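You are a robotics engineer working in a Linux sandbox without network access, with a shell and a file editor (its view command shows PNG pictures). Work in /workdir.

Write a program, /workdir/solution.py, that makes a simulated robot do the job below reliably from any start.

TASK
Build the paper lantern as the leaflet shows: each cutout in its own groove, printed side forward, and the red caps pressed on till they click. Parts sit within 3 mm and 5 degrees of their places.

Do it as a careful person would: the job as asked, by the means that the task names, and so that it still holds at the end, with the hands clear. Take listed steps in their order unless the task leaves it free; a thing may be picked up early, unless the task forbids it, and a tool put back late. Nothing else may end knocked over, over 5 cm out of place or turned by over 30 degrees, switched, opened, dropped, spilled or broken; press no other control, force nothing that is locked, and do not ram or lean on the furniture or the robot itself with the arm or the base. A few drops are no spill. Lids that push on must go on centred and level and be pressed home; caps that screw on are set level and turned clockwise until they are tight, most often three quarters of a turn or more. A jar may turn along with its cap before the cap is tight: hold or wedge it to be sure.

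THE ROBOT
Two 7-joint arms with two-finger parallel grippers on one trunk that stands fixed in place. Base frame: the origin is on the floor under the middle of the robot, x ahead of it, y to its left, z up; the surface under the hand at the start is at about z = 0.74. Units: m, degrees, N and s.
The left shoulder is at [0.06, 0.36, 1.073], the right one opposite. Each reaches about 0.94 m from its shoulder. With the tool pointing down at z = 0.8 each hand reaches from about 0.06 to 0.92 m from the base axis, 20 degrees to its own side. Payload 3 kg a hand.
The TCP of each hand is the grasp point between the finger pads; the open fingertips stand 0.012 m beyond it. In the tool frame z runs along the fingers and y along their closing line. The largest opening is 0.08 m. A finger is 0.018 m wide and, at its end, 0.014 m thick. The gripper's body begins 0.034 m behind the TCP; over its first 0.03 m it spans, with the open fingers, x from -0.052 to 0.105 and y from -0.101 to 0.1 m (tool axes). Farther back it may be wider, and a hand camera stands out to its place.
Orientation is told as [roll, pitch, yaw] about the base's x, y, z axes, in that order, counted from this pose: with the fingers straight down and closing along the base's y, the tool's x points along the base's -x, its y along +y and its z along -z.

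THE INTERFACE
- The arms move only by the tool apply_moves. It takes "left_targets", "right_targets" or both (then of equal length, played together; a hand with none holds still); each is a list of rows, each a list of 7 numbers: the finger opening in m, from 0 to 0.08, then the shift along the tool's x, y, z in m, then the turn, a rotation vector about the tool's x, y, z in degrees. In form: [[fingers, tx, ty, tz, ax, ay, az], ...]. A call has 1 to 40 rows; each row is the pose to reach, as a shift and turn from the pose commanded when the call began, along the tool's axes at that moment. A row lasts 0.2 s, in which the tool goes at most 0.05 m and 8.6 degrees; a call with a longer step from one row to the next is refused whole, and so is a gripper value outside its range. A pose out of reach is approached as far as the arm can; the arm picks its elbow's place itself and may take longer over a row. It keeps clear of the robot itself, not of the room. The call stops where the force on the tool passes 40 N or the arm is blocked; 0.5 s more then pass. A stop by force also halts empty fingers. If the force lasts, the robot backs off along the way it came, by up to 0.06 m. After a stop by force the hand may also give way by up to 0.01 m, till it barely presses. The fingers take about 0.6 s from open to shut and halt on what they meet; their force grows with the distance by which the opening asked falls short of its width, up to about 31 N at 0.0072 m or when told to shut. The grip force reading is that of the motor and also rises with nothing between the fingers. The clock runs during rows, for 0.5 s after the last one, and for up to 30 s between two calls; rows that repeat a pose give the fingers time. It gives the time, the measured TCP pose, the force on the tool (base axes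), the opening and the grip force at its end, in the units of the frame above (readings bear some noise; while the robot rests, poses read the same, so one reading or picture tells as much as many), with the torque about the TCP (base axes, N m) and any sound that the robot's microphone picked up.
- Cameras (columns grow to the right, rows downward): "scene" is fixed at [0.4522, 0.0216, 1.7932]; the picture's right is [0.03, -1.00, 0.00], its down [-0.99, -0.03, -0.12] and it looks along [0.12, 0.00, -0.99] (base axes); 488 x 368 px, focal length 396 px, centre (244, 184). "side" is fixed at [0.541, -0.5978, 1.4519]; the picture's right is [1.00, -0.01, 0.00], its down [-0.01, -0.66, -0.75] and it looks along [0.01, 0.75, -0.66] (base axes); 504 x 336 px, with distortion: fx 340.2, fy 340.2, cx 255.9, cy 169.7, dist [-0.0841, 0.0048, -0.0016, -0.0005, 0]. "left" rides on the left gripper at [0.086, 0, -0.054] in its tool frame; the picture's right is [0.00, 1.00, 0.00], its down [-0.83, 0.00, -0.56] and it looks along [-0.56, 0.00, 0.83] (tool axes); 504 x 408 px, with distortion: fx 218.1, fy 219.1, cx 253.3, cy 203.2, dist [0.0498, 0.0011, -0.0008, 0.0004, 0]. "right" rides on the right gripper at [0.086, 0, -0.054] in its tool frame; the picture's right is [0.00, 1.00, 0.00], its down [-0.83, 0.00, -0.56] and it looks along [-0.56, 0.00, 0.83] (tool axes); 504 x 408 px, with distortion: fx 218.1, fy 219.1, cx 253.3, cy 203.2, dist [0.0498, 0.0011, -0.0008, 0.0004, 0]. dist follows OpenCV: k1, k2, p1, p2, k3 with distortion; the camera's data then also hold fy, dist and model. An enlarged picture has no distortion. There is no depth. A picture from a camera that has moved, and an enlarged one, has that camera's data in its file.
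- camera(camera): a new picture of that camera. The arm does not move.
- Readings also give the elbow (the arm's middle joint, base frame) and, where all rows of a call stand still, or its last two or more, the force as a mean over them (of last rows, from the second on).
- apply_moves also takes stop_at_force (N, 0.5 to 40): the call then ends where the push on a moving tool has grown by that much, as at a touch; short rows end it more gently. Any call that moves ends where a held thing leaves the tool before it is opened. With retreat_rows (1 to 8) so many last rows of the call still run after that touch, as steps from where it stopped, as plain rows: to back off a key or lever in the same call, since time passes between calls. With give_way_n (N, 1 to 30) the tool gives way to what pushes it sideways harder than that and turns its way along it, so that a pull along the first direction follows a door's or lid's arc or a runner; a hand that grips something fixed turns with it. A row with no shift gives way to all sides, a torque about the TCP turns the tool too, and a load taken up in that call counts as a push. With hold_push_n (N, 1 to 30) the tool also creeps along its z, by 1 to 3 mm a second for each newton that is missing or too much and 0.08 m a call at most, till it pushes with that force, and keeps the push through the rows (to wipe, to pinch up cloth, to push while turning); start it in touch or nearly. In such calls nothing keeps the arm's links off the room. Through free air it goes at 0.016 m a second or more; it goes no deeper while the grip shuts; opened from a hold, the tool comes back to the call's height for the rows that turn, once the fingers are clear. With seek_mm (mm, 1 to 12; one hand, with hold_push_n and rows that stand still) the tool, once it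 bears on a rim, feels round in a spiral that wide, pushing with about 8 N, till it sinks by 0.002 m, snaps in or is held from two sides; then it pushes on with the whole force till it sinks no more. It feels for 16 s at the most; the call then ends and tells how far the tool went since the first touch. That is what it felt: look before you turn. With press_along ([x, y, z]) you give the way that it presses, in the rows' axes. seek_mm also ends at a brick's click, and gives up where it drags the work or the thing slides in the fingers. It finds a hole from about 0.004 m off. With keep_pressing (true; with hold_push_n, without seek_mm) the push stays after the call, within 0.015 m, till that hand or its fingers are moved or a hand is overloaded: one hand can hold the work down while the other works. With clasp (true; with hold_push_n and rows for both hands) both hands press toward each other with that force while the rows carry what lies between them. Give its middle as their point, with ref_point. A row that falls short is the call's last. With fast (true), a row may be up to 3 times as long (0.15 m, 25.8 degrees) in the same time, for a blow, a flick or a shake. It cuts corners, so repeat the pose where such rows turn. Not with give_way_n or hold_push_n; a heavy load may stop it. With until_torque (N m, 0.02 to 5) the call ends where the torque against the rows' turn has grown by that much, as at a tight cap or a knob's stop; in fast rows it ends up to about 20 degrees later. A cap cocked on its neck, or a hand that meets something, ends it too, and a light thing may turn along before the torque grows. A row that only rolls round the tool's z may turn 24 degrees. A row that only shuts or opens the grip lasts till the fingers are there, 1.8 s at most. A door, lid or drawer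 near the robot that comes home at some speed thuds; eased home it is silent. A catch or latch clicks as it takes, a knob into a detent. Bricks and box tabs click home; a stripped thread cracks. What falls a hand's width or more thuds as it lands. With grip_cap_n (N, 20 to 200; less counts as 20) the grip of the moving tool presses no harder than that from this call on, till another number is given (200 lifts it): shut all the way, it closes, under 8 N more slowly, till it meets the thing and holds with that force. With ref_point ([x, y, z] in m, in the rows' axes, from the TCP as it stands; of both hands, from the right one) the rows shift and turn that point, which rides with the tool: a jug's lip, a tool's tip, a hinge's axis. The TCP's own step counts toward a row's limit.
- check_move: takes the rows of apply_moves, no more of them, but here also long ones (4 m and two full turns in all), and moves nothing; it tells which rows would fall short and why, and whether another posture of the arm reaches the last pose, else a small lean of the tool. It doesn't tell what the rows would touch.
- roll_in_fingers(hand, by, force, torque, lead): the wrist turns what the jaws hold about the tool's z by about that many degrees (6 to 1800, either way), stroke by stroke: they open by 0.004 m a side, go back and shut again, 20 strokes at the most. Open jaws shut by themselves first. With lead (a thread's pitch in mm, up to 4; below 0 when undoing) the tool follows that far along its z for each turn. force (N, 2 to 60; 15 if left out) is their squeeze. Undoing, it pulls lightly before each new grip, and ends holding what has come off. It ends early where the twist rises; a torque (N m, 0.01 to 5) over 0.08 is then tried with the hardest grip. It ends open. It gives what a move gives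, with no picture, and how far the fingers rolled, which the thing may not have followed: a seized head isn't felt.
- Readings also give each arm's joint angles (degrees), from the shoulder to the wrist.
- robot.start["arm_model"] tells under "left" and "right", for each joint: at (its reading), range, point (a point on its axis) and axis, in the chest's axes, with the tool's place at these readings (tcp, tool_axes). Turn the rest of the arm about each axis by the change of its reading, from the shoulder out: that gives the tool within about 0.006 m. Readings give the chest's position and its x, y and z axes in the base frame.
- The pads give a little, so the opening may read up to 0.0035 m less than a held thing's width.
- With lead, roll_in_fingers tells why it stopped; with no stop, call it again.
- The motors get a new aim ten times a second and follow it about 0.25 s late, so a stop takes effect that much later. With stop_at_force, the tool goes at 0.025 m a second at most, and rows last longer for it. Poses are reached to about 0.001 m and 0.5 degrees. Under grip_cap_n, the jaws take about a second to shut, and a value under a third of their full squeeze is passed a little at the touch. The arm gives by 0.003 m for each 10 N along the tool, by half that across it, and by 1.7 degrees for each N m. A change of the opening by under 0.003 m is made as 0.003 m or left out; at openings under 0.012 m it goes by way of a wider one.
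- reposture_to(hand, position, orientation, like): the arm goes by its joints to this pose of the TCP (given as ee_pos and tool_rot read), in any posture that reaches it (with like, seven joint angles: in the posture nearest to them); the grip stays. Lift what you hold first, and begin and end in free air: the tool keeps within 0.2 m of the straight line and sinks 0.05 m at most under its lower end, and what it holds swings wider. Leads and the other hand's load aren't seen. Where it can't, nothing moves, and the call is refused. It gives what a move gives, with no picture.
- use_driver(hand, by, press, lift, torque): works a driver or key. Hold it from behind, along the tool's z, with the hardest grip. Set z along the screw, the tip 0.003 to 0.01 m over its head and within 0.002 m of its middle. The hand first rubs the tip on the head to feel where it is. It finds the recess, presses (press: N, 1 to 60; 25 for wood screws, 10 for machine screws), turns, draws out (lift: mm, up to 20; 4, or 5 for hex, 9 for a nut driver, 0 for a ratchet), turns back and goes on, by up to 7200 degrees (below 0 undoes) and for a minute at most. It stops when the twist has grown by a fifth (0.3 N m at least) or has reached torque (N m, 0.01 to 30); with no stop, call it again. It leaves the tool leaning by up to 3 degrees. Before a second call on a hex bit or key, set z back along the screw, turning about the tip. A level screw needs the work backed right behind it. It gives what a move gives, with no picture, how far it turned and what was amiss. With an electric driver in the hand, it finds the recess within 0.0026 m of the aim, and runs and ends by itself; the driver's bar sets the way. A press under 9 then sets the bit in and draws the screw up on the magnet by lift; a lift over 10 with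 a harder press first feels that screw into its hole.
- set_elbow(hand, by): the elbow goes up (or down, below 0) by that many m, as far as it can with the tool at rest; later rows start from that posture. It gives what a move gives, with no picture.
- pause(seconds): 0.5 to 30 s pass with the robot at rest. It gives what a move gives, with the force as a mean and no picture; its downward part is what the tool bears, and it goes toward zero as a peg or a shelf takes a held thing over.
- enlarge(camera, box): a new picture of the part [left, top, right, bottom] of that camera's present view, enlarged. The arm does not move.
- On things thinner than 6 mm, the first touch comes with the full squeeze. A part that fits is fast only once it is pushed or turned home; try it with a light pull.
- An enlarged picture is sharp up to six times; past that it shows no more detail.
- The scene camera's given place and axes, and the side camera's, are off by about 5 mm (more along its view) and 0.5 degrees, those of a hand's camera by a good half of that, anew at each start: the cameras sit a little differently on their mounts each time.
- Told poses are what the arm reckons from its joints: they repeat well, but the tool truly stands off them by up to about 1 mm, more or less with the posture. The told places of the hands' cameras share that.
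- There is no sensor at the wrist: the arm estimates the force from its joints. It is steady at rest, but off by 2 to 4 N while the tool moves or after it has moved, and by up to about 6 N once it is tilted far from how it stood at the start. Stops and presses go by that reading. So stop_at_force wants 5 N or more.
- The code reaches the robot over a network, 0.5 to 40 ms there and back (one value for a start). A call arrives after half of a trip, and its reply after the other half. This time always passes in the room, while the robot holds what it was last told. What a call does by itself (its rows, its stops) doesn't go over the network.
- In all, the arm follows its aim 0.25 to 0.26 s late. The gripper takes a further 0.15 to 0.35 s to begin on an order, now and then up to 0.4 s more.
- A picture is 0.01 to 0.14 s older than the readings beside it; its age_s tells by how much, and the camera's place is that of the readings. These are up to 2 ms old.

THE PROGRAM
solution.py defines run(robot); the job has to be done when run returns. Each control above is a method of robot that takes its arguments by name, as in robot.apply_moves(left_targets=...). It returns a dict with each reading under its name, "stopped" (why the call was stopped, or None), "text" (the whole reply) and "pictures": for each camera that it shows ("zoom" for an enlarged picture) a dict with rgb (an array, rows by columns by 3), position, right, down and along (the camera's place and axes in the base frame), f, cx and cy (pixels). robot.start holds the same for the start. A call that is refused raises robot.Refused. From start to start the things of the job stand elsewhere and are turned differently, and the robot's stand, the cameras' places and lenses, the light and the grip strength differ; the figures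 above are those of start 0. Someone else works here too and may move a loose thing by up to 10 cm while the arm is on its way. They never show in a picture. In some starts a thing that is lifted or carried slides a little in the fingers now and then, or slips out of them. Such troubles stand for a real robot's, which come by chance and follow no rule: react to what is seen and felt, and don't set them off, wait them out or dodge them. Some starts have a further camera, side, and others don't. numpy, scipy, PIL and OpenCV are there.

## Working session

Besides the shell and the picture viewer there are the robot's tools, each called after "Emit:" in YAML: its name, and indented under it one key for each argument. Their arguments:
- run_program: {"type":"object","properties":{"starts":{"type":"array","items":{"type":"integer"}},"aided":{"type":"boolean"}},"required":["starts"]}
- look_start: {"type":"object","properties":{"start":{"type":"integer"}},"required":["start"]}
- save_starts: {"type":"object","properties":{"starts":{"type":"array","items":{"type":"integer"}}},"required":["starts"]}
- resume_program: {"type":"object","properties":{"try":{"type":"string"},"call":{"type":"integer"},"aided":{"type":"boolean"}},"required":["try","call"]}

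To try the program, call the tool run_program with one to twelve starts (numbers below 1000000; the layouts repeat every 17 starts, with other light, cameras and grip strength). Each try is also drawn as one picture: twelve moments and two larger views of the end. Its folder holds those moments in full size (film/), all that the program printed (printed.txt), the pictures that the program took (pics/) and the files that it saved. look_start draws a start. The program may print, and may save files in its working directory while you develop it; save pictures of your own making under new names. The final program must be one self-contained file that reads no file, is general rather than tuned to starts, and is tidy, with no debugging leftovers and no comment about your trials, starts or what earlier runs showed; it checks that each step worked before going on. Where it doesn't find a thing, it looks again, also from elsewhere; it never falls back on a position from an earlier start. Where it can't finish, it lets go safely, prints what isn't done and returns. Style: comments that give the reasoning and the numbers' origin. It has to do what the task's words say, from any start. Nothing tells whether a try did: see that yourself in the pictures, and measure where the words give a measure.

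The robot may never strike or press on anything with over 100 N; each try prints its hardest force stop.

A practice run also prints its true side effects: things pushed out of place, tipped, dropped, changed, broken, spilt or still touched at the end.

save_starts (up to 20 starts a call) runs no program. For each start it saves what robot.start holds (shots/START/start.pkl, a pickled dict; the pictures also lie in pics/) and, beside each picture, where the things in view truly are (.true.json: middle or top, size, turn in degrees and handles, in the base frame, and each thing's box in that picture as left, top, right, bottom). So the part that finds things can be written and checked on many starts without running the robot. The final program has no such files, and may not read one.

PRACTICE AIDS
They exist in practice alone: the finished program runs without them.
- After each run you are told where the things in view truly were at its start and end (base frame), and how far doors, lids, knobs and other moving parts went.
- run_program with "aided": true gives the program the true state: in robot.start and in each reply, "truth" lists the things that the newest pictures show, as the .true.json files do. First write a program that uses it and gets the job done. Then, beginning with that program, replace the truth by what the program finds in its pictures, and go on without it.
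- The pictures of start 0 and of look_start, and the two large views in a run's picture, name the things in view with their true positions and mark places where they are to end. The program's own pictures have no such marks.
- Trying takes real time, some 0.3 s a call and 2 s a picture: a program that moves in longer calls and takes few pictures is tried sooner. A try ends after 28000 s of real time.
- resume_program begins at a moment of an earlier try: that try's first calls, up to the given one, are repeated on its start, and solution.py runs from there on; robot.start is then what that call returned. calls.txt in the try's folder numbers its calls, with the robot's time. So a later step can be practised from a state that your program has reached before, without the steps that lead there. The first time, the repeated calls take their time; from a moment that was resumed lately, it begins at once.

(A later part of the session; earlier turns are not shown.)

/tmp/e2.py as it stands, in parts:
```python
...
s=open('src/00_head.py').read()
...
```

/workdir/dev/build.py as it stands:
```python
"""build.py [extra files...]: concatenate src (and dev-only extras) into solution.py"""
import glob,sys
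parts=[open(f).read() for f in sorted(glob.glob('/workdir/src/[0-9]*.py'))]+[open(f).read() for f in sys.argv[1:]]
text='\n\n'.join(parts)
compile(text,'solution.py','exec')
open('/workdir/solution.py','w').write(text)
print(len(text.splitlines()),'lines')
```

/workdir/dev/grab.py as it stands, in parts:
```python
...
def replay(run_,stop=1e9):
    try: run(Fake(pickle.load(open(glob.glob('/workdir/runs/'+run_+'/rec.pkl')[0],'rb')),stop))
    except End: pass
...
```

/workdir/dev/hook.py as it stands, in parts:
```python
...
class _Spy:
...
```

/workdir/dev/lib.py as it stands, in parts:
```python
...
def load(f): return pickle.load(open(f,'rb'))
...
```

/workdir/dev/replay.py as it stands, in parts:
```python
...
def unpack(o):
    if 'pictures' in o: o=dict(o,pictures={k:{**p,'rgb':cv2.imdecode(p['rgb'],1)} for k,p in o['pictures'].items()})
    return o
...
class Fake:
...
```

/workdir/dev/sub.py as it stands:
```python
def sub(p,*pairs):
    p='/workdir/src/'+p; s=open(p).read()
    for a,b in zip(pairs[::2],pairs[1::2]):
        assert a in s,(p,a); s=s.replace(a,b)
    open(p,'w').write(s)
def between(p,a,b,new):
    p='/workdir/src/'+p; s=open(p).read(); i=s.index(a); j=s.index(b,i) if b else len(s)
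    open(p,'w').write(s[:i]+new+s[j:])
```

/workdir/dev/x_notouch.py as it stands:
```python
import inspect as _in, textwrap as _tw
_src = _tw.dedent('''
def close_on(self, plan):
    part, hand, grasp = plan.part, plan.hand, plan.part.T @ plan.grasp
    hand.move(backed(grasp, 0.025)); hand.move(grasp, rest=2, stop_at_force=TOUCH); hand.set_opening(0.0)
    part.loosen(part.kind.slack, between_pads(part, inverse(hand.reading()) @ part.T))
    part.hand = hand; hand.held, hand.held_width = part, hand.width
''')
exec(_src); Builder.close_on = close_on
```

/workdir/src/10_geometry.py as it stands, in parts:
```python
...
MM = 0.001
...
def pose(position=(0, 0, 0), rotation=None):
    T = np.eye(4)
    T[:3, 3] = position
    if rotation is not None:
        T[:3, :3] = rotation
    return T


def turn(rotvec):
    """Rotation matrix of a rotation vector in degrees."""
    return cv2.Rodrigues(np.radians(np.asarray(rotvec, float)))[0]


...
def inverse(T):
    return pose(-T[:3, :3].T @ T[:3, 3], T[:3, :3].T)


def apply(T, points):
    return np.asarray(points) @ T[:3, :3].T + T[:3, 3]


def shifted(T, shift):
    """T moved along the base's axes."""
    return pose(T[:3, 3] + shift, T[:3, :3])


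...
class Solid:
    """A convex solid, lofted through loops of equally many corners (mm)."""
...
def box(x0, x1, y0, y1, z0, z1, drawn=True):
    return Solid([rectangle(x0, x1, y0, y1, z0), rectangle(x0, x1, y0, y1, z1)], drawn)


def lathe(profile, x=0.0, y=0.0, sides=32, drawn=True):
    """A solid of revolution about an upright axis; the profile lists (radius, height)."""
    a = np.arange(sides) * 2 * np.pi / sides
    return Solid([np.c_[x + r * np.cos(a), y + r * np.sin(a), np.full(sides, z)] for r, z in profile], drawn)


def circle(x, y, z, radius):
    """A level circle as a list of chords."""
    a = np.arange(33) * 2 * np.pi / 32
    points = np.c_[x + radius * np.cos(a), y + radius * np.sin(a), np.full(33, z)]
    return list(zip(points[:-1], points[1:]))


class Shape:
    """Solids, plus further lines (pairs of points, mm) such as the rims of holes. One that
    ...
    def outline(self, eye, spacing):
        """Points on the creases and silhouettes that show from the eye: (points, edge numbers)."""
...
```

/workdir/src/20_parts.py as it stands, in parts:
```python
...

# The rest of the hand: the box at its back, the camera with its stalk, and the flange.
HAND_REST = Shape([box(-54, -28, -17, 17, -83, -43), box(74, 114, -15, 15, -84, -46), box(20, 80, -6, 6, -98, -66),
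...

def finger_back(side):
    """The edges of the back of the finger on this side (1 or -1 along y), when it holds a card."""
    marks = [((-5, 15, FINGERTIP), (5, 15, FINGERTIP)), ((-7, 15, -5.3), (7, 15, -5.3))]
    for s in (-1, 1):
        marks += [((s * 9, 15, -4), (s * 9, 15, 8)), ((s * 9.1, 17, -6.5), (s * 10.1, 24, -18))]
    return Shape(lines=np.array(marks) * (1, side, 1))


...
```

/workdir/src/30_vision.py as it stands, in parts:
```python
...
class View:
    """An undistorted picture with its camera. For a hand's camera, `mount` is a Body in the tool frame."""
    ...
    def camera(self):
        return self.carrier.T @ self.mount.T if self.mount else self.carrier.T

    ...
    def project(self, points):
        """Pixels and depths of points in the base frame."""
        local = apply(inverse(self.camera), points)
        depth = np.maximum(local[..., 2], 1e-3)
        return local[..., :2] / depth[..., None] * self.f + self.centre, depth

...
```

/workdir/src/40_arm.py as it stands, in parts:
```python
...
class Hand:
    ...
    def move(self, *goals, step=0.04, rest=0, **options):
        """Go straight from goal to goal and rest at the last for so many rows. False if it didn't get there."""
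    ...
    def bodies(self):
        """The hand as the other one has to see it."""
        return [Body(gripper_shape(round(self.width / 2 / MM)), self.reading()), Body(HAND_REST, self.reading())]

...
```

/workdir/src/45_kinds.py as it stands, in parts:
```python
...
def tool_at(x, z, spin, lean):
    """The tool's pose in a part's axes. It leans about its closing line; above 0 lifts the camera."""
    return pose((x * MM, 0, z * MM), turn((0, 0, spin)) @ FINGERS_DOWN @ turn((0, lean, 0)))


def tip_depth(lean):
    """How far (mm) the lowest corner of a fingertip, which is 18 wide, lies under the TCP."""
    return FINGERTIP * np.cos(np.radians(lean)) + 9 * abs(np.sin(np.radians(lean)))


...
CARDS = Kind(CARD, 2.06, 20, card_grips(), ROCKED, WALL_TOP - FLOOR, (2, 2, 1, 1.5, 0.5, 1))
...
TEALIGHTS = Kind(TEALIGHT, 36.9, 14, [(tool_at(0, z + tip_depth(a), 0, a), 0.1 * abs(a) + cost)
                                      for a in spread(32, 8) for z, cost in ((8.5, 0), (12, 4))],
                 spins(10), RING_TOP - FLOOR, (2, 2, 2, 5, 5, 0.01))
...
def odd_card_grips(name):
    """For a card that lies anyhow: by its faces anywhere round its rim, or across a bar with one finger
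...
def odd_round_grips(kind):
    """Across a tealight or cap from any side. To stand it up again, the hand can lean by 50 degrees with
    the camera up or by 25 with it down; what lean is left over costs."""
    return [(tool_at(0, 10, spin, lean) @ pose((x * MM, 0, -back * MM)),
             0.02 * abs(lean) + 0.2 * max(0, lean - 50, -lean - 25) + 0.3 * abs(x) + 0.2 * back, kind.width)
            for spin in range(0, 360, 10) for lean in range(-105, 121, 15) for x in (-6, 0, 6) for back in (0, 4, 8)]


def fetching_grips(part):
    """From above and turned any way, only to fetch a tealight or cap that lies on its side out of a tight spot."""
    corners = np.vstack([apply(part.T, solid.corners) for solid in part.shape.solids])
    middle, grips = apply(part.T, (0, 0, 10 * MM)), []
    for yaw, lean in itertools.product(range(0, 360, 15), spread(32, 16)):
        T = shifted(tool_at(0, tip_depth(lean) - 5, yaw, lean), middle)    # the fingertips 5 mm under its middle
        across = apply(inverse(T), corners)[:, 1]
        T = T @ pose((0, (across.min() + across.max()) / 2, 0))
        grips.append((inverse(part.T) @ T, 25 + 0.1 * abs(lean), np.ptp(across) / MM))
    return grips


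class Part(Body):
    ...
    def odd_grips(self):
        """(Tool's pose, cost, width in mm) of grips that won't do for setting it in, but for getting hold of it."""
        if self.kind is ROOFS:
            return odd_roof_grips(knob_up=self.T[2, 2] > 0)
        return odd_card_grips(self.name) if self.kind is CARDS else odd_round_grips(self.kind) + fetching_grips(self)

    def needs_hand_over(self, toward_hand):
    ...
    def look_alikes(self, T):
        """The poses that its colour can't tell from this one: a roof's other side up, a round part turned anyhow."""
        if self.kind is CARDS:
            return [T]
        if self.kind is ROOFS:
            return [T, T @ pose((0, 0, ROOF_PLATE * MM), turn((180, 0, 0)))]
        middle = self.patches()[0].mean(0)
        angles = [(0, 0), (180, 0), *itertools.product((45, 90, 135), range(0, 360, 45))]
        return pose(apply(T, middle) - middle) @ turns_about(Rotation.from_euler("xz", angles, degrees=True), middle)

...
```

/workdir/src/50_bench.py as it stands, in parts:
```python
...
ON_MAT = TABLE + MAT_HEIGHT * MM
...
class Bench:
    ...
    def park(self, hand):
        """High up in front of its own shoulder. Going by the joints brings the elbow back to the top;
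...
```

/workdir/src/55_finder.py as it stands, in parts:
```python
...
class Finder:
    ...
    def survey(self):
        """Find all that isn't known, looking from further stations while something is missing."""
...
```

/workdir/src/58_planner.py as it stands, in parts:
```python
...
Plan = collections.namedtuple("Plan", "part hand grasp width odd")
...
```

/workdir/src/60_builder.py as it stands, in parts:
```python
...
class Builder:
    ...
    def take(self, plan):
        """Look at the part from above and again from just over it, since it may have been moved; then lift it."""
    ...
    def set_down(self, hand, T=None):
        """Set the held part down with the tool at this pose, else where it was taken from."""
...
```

Emit:
run_program:
  starts: [0]
  aided: true

```text
start 0: the program crashed; ended at 153 s after 96 calls; force stops 0; side effects: none; picture: runs/035_start0/film.png
truly, at the start (base frame, m): lantern frame middle [0.642, 0.12, 0.815], turned -90.0 degrees; gate cutout middle [0.735, -0.1, 0.806], turned -90.0 degrees; fir cutout middle [0.695, 0.34, 0.806], turned -90.0 degrees; village cutout middle [0.775, -0.1, 0.806], turned -90.0 degrees; forest cutout middle [0.775, 0.34, 0.806], turned -90.0 degrees; mountain cutout middle [0.695, -0.1, 0.806], turned -90.0 degrees; star cutout middle [0.737, 0.34, 0.806], turned -90.0 degrees; diffuser sheet middle [0.815, 0.34, 0.806], turned -90.0 degrees; roof frame middle [0.534, 0.344, 0.763], turned 159.0 degrees; battery tealight middle [0.537, -0.193, 0.767], turned -117.0 degrees; battery tealight middle [0.6, -0.16, 0.767], turned 60.0 degrees; pin cap middle [0.549, -0.063, 0.758], turned -24.0 degrees; pin cap middle [0.699, -0.225, 0.758], turned 92.0 degrees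; card stand middle [0.735, -0.1, 0.764], turned -90.0 degrees; project board middle [0.69, 0.12, 0.744], turned -90.0 degrees; card stand middle [0.755, 0.34, 0.764], turned -90.0 degrees
truly, at the end (base frame, m): lantern frame middle [0.642, 0.12, 0.815], turned -90.0 degrees; gate cutout middle [0.735, -0.1, 0.806], turned -90.0 degrees; fir cutout middle [0.695, 0.34, 0.806], turned -90.0 degrees; village cutout middle [0.775, -0.1, 0.806], turned -90.0 degrees; forest cutout middle [0.775, 0.34, 0.806], turned -90.0 degrees; mountain cutout middle [0.695, -0.1, 0.806], turned -90.0 degrees; star cutout middle [0.737, 0.34, 0.806], turned -90.0 degrees; diffuser sheet middle [0.815, 0.34, 0.806], turned -90.0 degrees; roof frame middle [0.534, 0.344, 0.763], turned 159.0 degrees; battery tealight middle [0.537, -0.202, 0.767], turned -120.0 degrees; battery tealight middle [0.6, -0.16, 0.767], turned 60.0 degrees; pin cap middle [0.549, -0.063, 0.758], turned -24.0 degrees; pin cap middle [0.699, -0.225, 0.758], turned 92.0 degrees; card stand middle [0.735, -0.1, 0.764], turned -90.0 degrees; project board middle [0.69, 0.12, 0.744], turned -90.0 degrees
[([0.537, -0.193, 0.767], 0), ([0.6, -0.16, 0.767], 0)]
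Traceback (most recent call last):
  File "solution.py", line 2355, in run
    b.take(Plan(part, R, G, 8.8, True))
    ~~~~~~^^^^^^^^^^^^^^^^^^^^^^^^^^^^^
  File "solution.py", line 2277, in g
    t = _tm.process_time(); r = f(self, *a, **k)
                                ~^^^^^^^^^^^^^^^
  File "solution.py", line 1879, in take
    bench.rise(hand)
    ~~~~~~~~~~^^^^^^
  File "solution.py", line 1274, in rise
    if gap(hand.T, top)[0] > 2 * MM and not hand.move(top, step=0.025) and hand.reply["stopped"]:
                                            ~~~~~~~~~^^^^^^^^^^^^^^^^^
  File "solution.py", line 840, in move
    return self.play(poses, **options)
           ~~~~~~~~~^^^^^^^^^^^^^^^^^^
  File "solution.py", line 2307, in _pl
    r = _play(self, poses, **o)
  File "solution.py", line 810, in play
    self.check_load()
    ~~~~~~~~~~~~~~~^^
  File "solution.py", line 828, in check_load
    raise Trouble(f"the {part.name} slipped out of the fingers", part)
<run_path>.Trouble: the tealight slipped out of the fingers
```

```bash
cd /workdir; tail -32 runs/035_start0/log.txt | head -14 | cut -c1-200
```

```text
 74 123.7     apply r 10 [80.0 11.5 -13.0 6.3]  -> [608.0 -173.0 931.8] F [-0.2 -0.9 -0.8] w 80.0 g 0 
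 75 123.7   fit [73, 75] tealight 0.98/181 moved [-0.1 -0.1 0.3][0.2 -0.1 0.0] at [601.3 -160.2 748.7] 0.0 tilt 0.3
 75 123.7   fit [73, 75] tealight 1.00/180 moved [-0.1 -0.0 -0.2][-0.3 0.1 0.0] at [601.2 -160.2 748.5] 0.0 tilt 0.1
 75 123.7 examine tealight
 76 126.5     apply r 10 [80.0 -19.8 68.6 -7.5]  -> [538.2 -190.6 939.1] F [0.7 -1.3 -1.3] w 80.0 g 0 
 77 126.5   fit [77] tealight 0.99/88 moved [0.4 1.1 -3.6][0.2 0.0 -0.0] at [538.4 -192.9 748.4] 0.0 tilt 0.2
 78 129.4     apply r 10 [80.0 10.3 -13.3 7.8]  -> [544.2 -205.9 930.8] F [-0.7 -0.7 -0.8] w 80.0 g 0 
 79 129.4   fit [77, 79] tealight 0.99/148 moved [-0.0 -0.1 0.0][0.1 -0.1 -0.0] at [538.4 -192.9 748.4] -0.0 tilt 0.3
 79 129.4   fit [77, 79] tealight 0.99/180 moved [-0.1 -0.1 -0.1][-0.3 0.1 -0.0] at [538.4 -193.1 748.3] -0.0 tilt 0.1
 79 129.4 examine cap
 80 132.1     apply r 8 [80.0 -125.3 -77.0 1.7]  -> [548.3 -59.1 929.6] F [-0.5 0.5 -1.2] w 80.0 g 0 
 81 132.1   fit [81] cap 1.00/34 moved [0.1 0.1 0.4][0.2 0.2 0.0] at [550.3 -62.5 748.4] 0.0 tilt 0.3
 82 134.8     apply r 10 [80.0 10.9 12.3 6.0]  -> [534.5 -67.5 922.8] F [-0.4 -1.1 -0.2] w 80.0 g 0 
 83 134.8   fit [81, 83] cap 1.00/70 moved [-0.1 -0.5 1.0][0.1 -0.2 0.0] at [550.2 -63.0 749.3] -0.0 tilt 0.3
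```

View /workdir/runs/035_start0/hand.png

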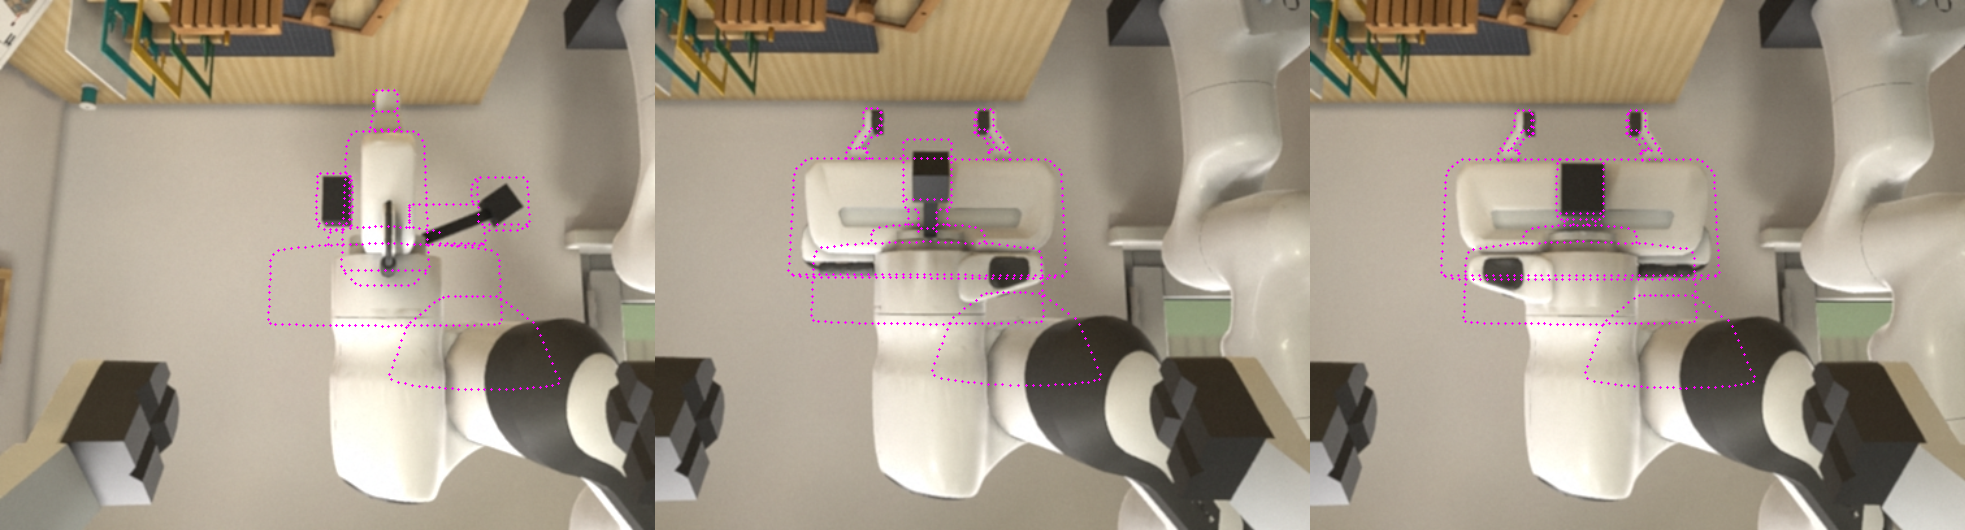

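```bash
cd /workdir; grep -A14 " take" runs/035_start0/log.txt | cut -c1-200 | head -16
```

```text
 87 139.9 take 
 88 141.9     apply r 6 [20.8 132.9 31.7 -2.9]  -> [550.6 -192.2 926.6] F [0.8 -1.7 -0.3] w 20.6 g 0 
 89 141.9   fit [89] tealight 1.00/118 moved [-0.2 0.2 0.3][0.2 -0.2 -0.0] at [538.7 -192.9 748.6] -0.0 tilt 0.3
 90 147.1     apply r 5 [20.8 -35.0 -0.3 97.2] {'stop_at_force': 8.0} -> [550.1 -193.1 822.8] F [-1.8 -0.3 0.6] w 20.6 g 0 
 91 147.1   fit [91] tealight 1.00/134 moved [0.2 0.2 -0.5][0.1 0.1 -0.0] at [538.4 -193.1 748.1] -0.0 tilt 0.3
 91 147.1   fit [89, 91] tealight 1.00/252 moved [-0.0 -0.0 0.0][-0.1 -0.0 -0.0] at [538.4 -193.1 748.1] -0.0 tilt 0.3
 92 148.0     apply r 1 [20.8 -0.4 -0.0 15.3]  -> [544.7 -192.6 808.6] F [0.2 -1.6 0.1] w 20.6 g 0 
 93 149.9     apply r 3 [20.8 -0.3 -0.1 25.0] {'stop_at_force': 8.0} -> [537.6 -192.6 785.2] F [-0.7 -2.2 1.0] w 20.6 g 0 
 94 151.2     apply r 1 [0.0 0.0 0.0 0.0]  -> [537.6 -192.6 785.2] F [-0.8 -2.3 0.9] w 7.5 g 31 
 95 153.0     apply r 7 [0.0 54.7 0.6 -154.7]  -> [537.7 -193.3 927.6] F [-0.3 -0.8 0.2] w 0.0 g 25 stopped in row 7 (right hand): the held thing left the tool
 95 153.0 TROUBLE the tealight slipped out of the fingers
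```

```bash
cd /workdir; cat > dev/x_flame.py <<'EOF'
def run(robot):
    b = Builder(_Spy(robot)); bench = b.bench; L, R = bench.hands
    b.finder.survey()
    part = min((p for p in bench.parts if p.kind is TEALIGHTS), key=lambda p: p.T[1, 3])
    def truth():
        t = min((t for t in robot.camera(camera='scene')['truth'] if 'tealight' in t['name']), key=lambda t: np.linalg.norm(t['centre'][:2] - part.T[:2, 3]))
        print(t['centre'], t['tilt']); return t
    for lean, z in ((20, 23), (0, 23), (30, 23), (20, 22), (20, 25), (0, 26)):
        G = tool_at(0, z + tip_depth(lean), 0, lean)
        part.T = pose((*truth()['centre'][:2], ON_MAT))
        try:
            b.take(Plan(part, R, G, 8.8, True))
            print(lean, z, 'width', R.width)
            R.move(shifted(R.T, (0.0, -0.1, 0.0)), shifted(R.T, (-0.1, -0.1, 0)) @ pose(rotation=turn((0, -lean, 0))))
            print('  after carry', R.width)
            b.set_down(R)
        except Trouble as t:
            print(lean, z, t)
        bench.park(R)
    truth()
EOF
python dev/build.py dev/hook.py dev/x_notouch.py dev/x_flame.py
```

```text
2351 lines
```

Emit:
run_program:
  starts: [0]
  aided: true

```text
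start 0: the program ran to its end; ended at 286 s after 159 calls; force stops 0; side effects: none; picture: runs/036_start0/film.png
truly, at the start (base frame, m): lantern frame middle [0.642, 0.12, 0.815], turned -90.0 degrees; gate cutout middle [0.735, -0.1, 0.806], turned -90.0 degrees; fir cutout middle [0.695, 0.34, 0.806], turned -90.0 degrees; village cutout middle [0.775, -0.1, 0.806], turned -90.0 degrees; forest cutout middle [0.775, 0.34, 0.806], turned -90.0 degrees; mountain cutout middle [0.695, -0.1, 0.806], turned -90.0 degrees; star cutout middle [0.737, 0.34, 0.806], turned -90.0 degrees; diffuser sheet middle [0.815, 0.34, 0.806], turned -90.0 degrees; roof frame middle [0.534, 0.344, 0.763], turned 159.0 degrees; battery tealight middle [0.537, -0.193, 0.767], turned -117.0 degrees; battery tealight middle [0.6, -0.16, 0.767], turned 60.0 degrees; pin cap middle [0.549, -0.063, 0.758], turned -24.0 degrees; pin cap middle [0.699, -0.225, 0.758], turned 92.0 degrees; card stand middle [0.735, -0.1, 0.764], turned -90.0 degrees; project board middle [0.69, 0.12, 0.744], turned -90.0 degrees; card stand middle [0.755, 0.34, 0.764], turned -90.0 degrees
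truly, at the end (base frame, m): lantern frame middle [0.642, 0.12, 0.815], turned -90.0 degrees; gate cutout middle [0.735, -0.1, 0.806], turned -90.0 degrees; fir cutout middle [0.695, 0.34, 0.806], turned -90.0 degrees; village cutout middle [0.775, -0.1, 0.806], turned -90.0 degrees; forest cutout middle [0.775, 0.34, 0.806], turned -90.0 degrees; mountain cutout middle [0.695, -0.1, 0.806], turned -90.0 degrees; star cutout middle [0.737, 0.34, 0.806], turned -90.0 degrees; diffuser sheet middle [0.815, 0.34, 0.806], turned -90.0 degrees; roof frame middle [0.534, 0.344, 0.763], turned 159.0 degrees; battery tealight middle [0.537, -0.193, 0.767], turned -117.0 degrees; battery tealight middle [0.6, -0.16, 0.767], turned 60.0 degrees; pin cap middle [0.549, -0.063, 0.758], turned -24.0 degrees; pin cap middle [0.699, -0.225, 0.758], turned 92.0 degrees; napkin middle [0.393, -0.619, 0.761], its own corners [[0.403, -0.575, 0.74], [0.446, -0.665, 0.747], [0.327, -0.732, 0.74], [0.28, -0.566, 0.74]], 35% lying open
[0.537, -0.193, 0.767] 0
20 23 width 0.0075
  after carry 0.0075
[0.537, -0.193, 0.767] 0
0 23 width 0.0078
  after carry 0.0078
[0.537, -0.193, 0.767] 0
30 23 width 0.0075
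  after carry 0.0075
[0.538, -0.193, 0.767] 0
20 22 width 0.0075
  after carry 0.0075
[0.537, -0.192, 0.767] 0
20 25 width 0.0075
  after carry 0.0075
[0.537, -0.193, 0.767] 0
0 26 width 0.0075
  after carry 0.0075
[0.537, -0.193, 0.767] 0
```

```bash
cd /workdir; cat > /tmp/e5.py <<'EOF'
exec(open('dev/sub.py').read())
between('20_parts.py','# The rest of the hand:','def finger_back','''def slab(profile, half):
    """A solid with this profile of (x, z), so far to either side along y."""
    return Solid([[(x, y, z) for x, z in profile] for y in (-half, half)])


# The rest of the hand: the box at its back, the camera with its stalk, and the wrist's last links with their handle.
HAND_REST = Shape([box(-54, -28, -17, 17, -83, -43), slab([(73, -65), (97, -47), (113, -68), (90, -87)], 15),
                   slab([(20, -86), (78, -64), (82, -78), (24, -100)], 6),
                   lathe([(50, -280), (50, -90)], sides=12), box(-27, 27, -95, 95, -160, -126)])


''')
sub('45_kinds.py','''def fetching_grips(part):''','''def flame_grips():
    """A tealight by its flame, which is 8.8 wide. That keeps the camera above the frame's walls."""
    return [(tool_at(0, 23 + tip_depth(lean), spin, lean) @ pose((x * MM, 0, 0)), 15 + 0.1 * abs(lean) + abs(x), 8.8)
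            for spin in range(0, 360, 10) for lean in range(-32, 49, 8) for x in (-5, 0, 5)]


def fetching_grips(part):''',
'''        return odd_card_grips(self.name) if self.kind is CARDS else odd_round_grips(self.kind) + fetching_grips(self)
''','''        if self.kind is CARDS:
            return odd_card_grips(self.name)
        return odd_round_grips(self.kind) + fetching_grips(self) + flame_grips() * (self.kind is TEALIGHTS)
''')
EOF
python /tmp/e5.py; cat > dev/t_handpic.py <<'EOF'
import sys
__name__='x'
exec(open('/workdir/dev/replay.py').read())
rec=pickle.load(open('/workdir/runs/035_start0/rec.pkl','rb')); B=Builder(Fake(rec,1e9)); L,R=B.bench.hands; ims=[]
for name,kw,o in rec[1:25]:
    if name=='enlarge' and len(ims)<2:
        v=View(unpack(o)['pictures']['zoom'],R.mount); L.reply=last
        # line the model up with the fingers
        im=cv2.resize(np.ascontiguousarray(v.rgb),None,fx=2,fy=2,interpolation=cv2.INTER_CUBIC)
        for b in L.bodies():
            sh=Shape([Solid(s.loops/MM) for s in b.shape.solids])
            for p in v.project(apply(b.T,sh.outline(apply(inverse(b.T),v.camera[:3,3]),3/v.f)[0]))[0]: cv2.circle(im,tuple(int(c) for c in p*2),1,(255,0,255),-1)
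        ims.append(im[100:,150:900])
    elif name!='enlarge': last=o
cv2.imwrite('v/a.png',np.hstack(ims)[...,::-1])
EOF
python dev/t_handpic.py
```

```text
Traceback (most recent call last):
  File "/workdir/dev/t_handpic.py", line 4, in <module>
    rec=pickle.load(open('/workdir/runs/035_start0/rec.pkl','rb')); B=Builder(Fake(rec,1e9)); L,R=B.bench.hands; ims=[]
                    ~~~~^^^^^^^^^^^^^^^^^^^^^^^^^^^^^^^^^^^^^^^^^
FileNotFoundError: [Errno 2] No such file or directory: '/workdir/runs/035_start0/rec.pkl'
```

View /workdir/v/a.png

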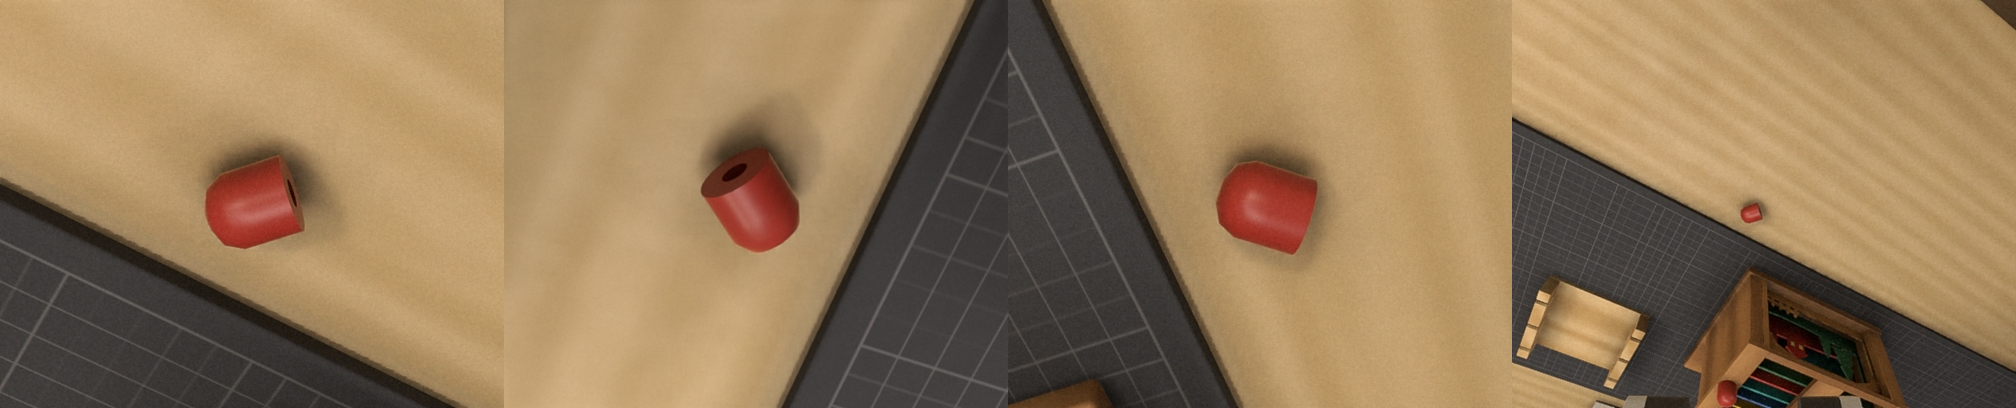

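```bash
cd /workdir && ls && wc -l src/*.py && ls dev && ls runs | tail -30
```

```text
dev
log.txt
pics
runs
shots
solution.py
src
start0
v
    23 src/00_head.py
   222 src/10_geometry.py
   133 src/20_parts.py
   232 src/30_vision.py
    55 src/35_search.py
   261 src/40_arm.py
   165 src/45_kinds.py
   127 src/47_colour.py
   164 src/50_bench.py
   278 src/55_finder.py
   162 src/58_planner.py
   395 src/60_builder.py
  2217 total
ba_fing.py
ba_frame.py
ba_rest.py
ba_stand.py
ba_tea.py
base.py
build.py
cards.py
cfg.py
ctx.sh
data
drop.py
dropsheet.py
elbows.py
flip.py
grab.py
hook.py
keep.py
lib.py
mounts.pkl
offline.py
pinch.py
reach.py
replay.py
slip.py
slips.py
state.py
sub.py
sumry.py
t1.py
t2.py
t_108.py
t_112.py
t_117.py
t_cards.py
t_clue.py
t_col.py
t_dbg.py
t_elbow.py
t_handpic.py
t_hunt.py
t_hunt2.py
t_kept.py
t_load.py
t_mc.py
t_pin.py
t_pin2.py
t_plan.py
t_search.py
t_search2.py
t_var.py
tile.py
tri.py
truths.py
x_cards.py
x_elbow.py
x_flame.py
x_notouch.py
x_roof.py
x_survey.py
x_tl.py
032_start101
032_start102
032_start103
032_start104
032_start105
032_start3
032_start37
032_start38
033_start102
033_start106
033_start107
033_start108
033_start109
033_start110
033_start111
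033_start38
034_start112
034_start113
034_start114
034_start115
034_start116
034_start117
034_start118
034_start119
034_start120
034_start121
034_start122
034_start123
035_start0
036_start0
```

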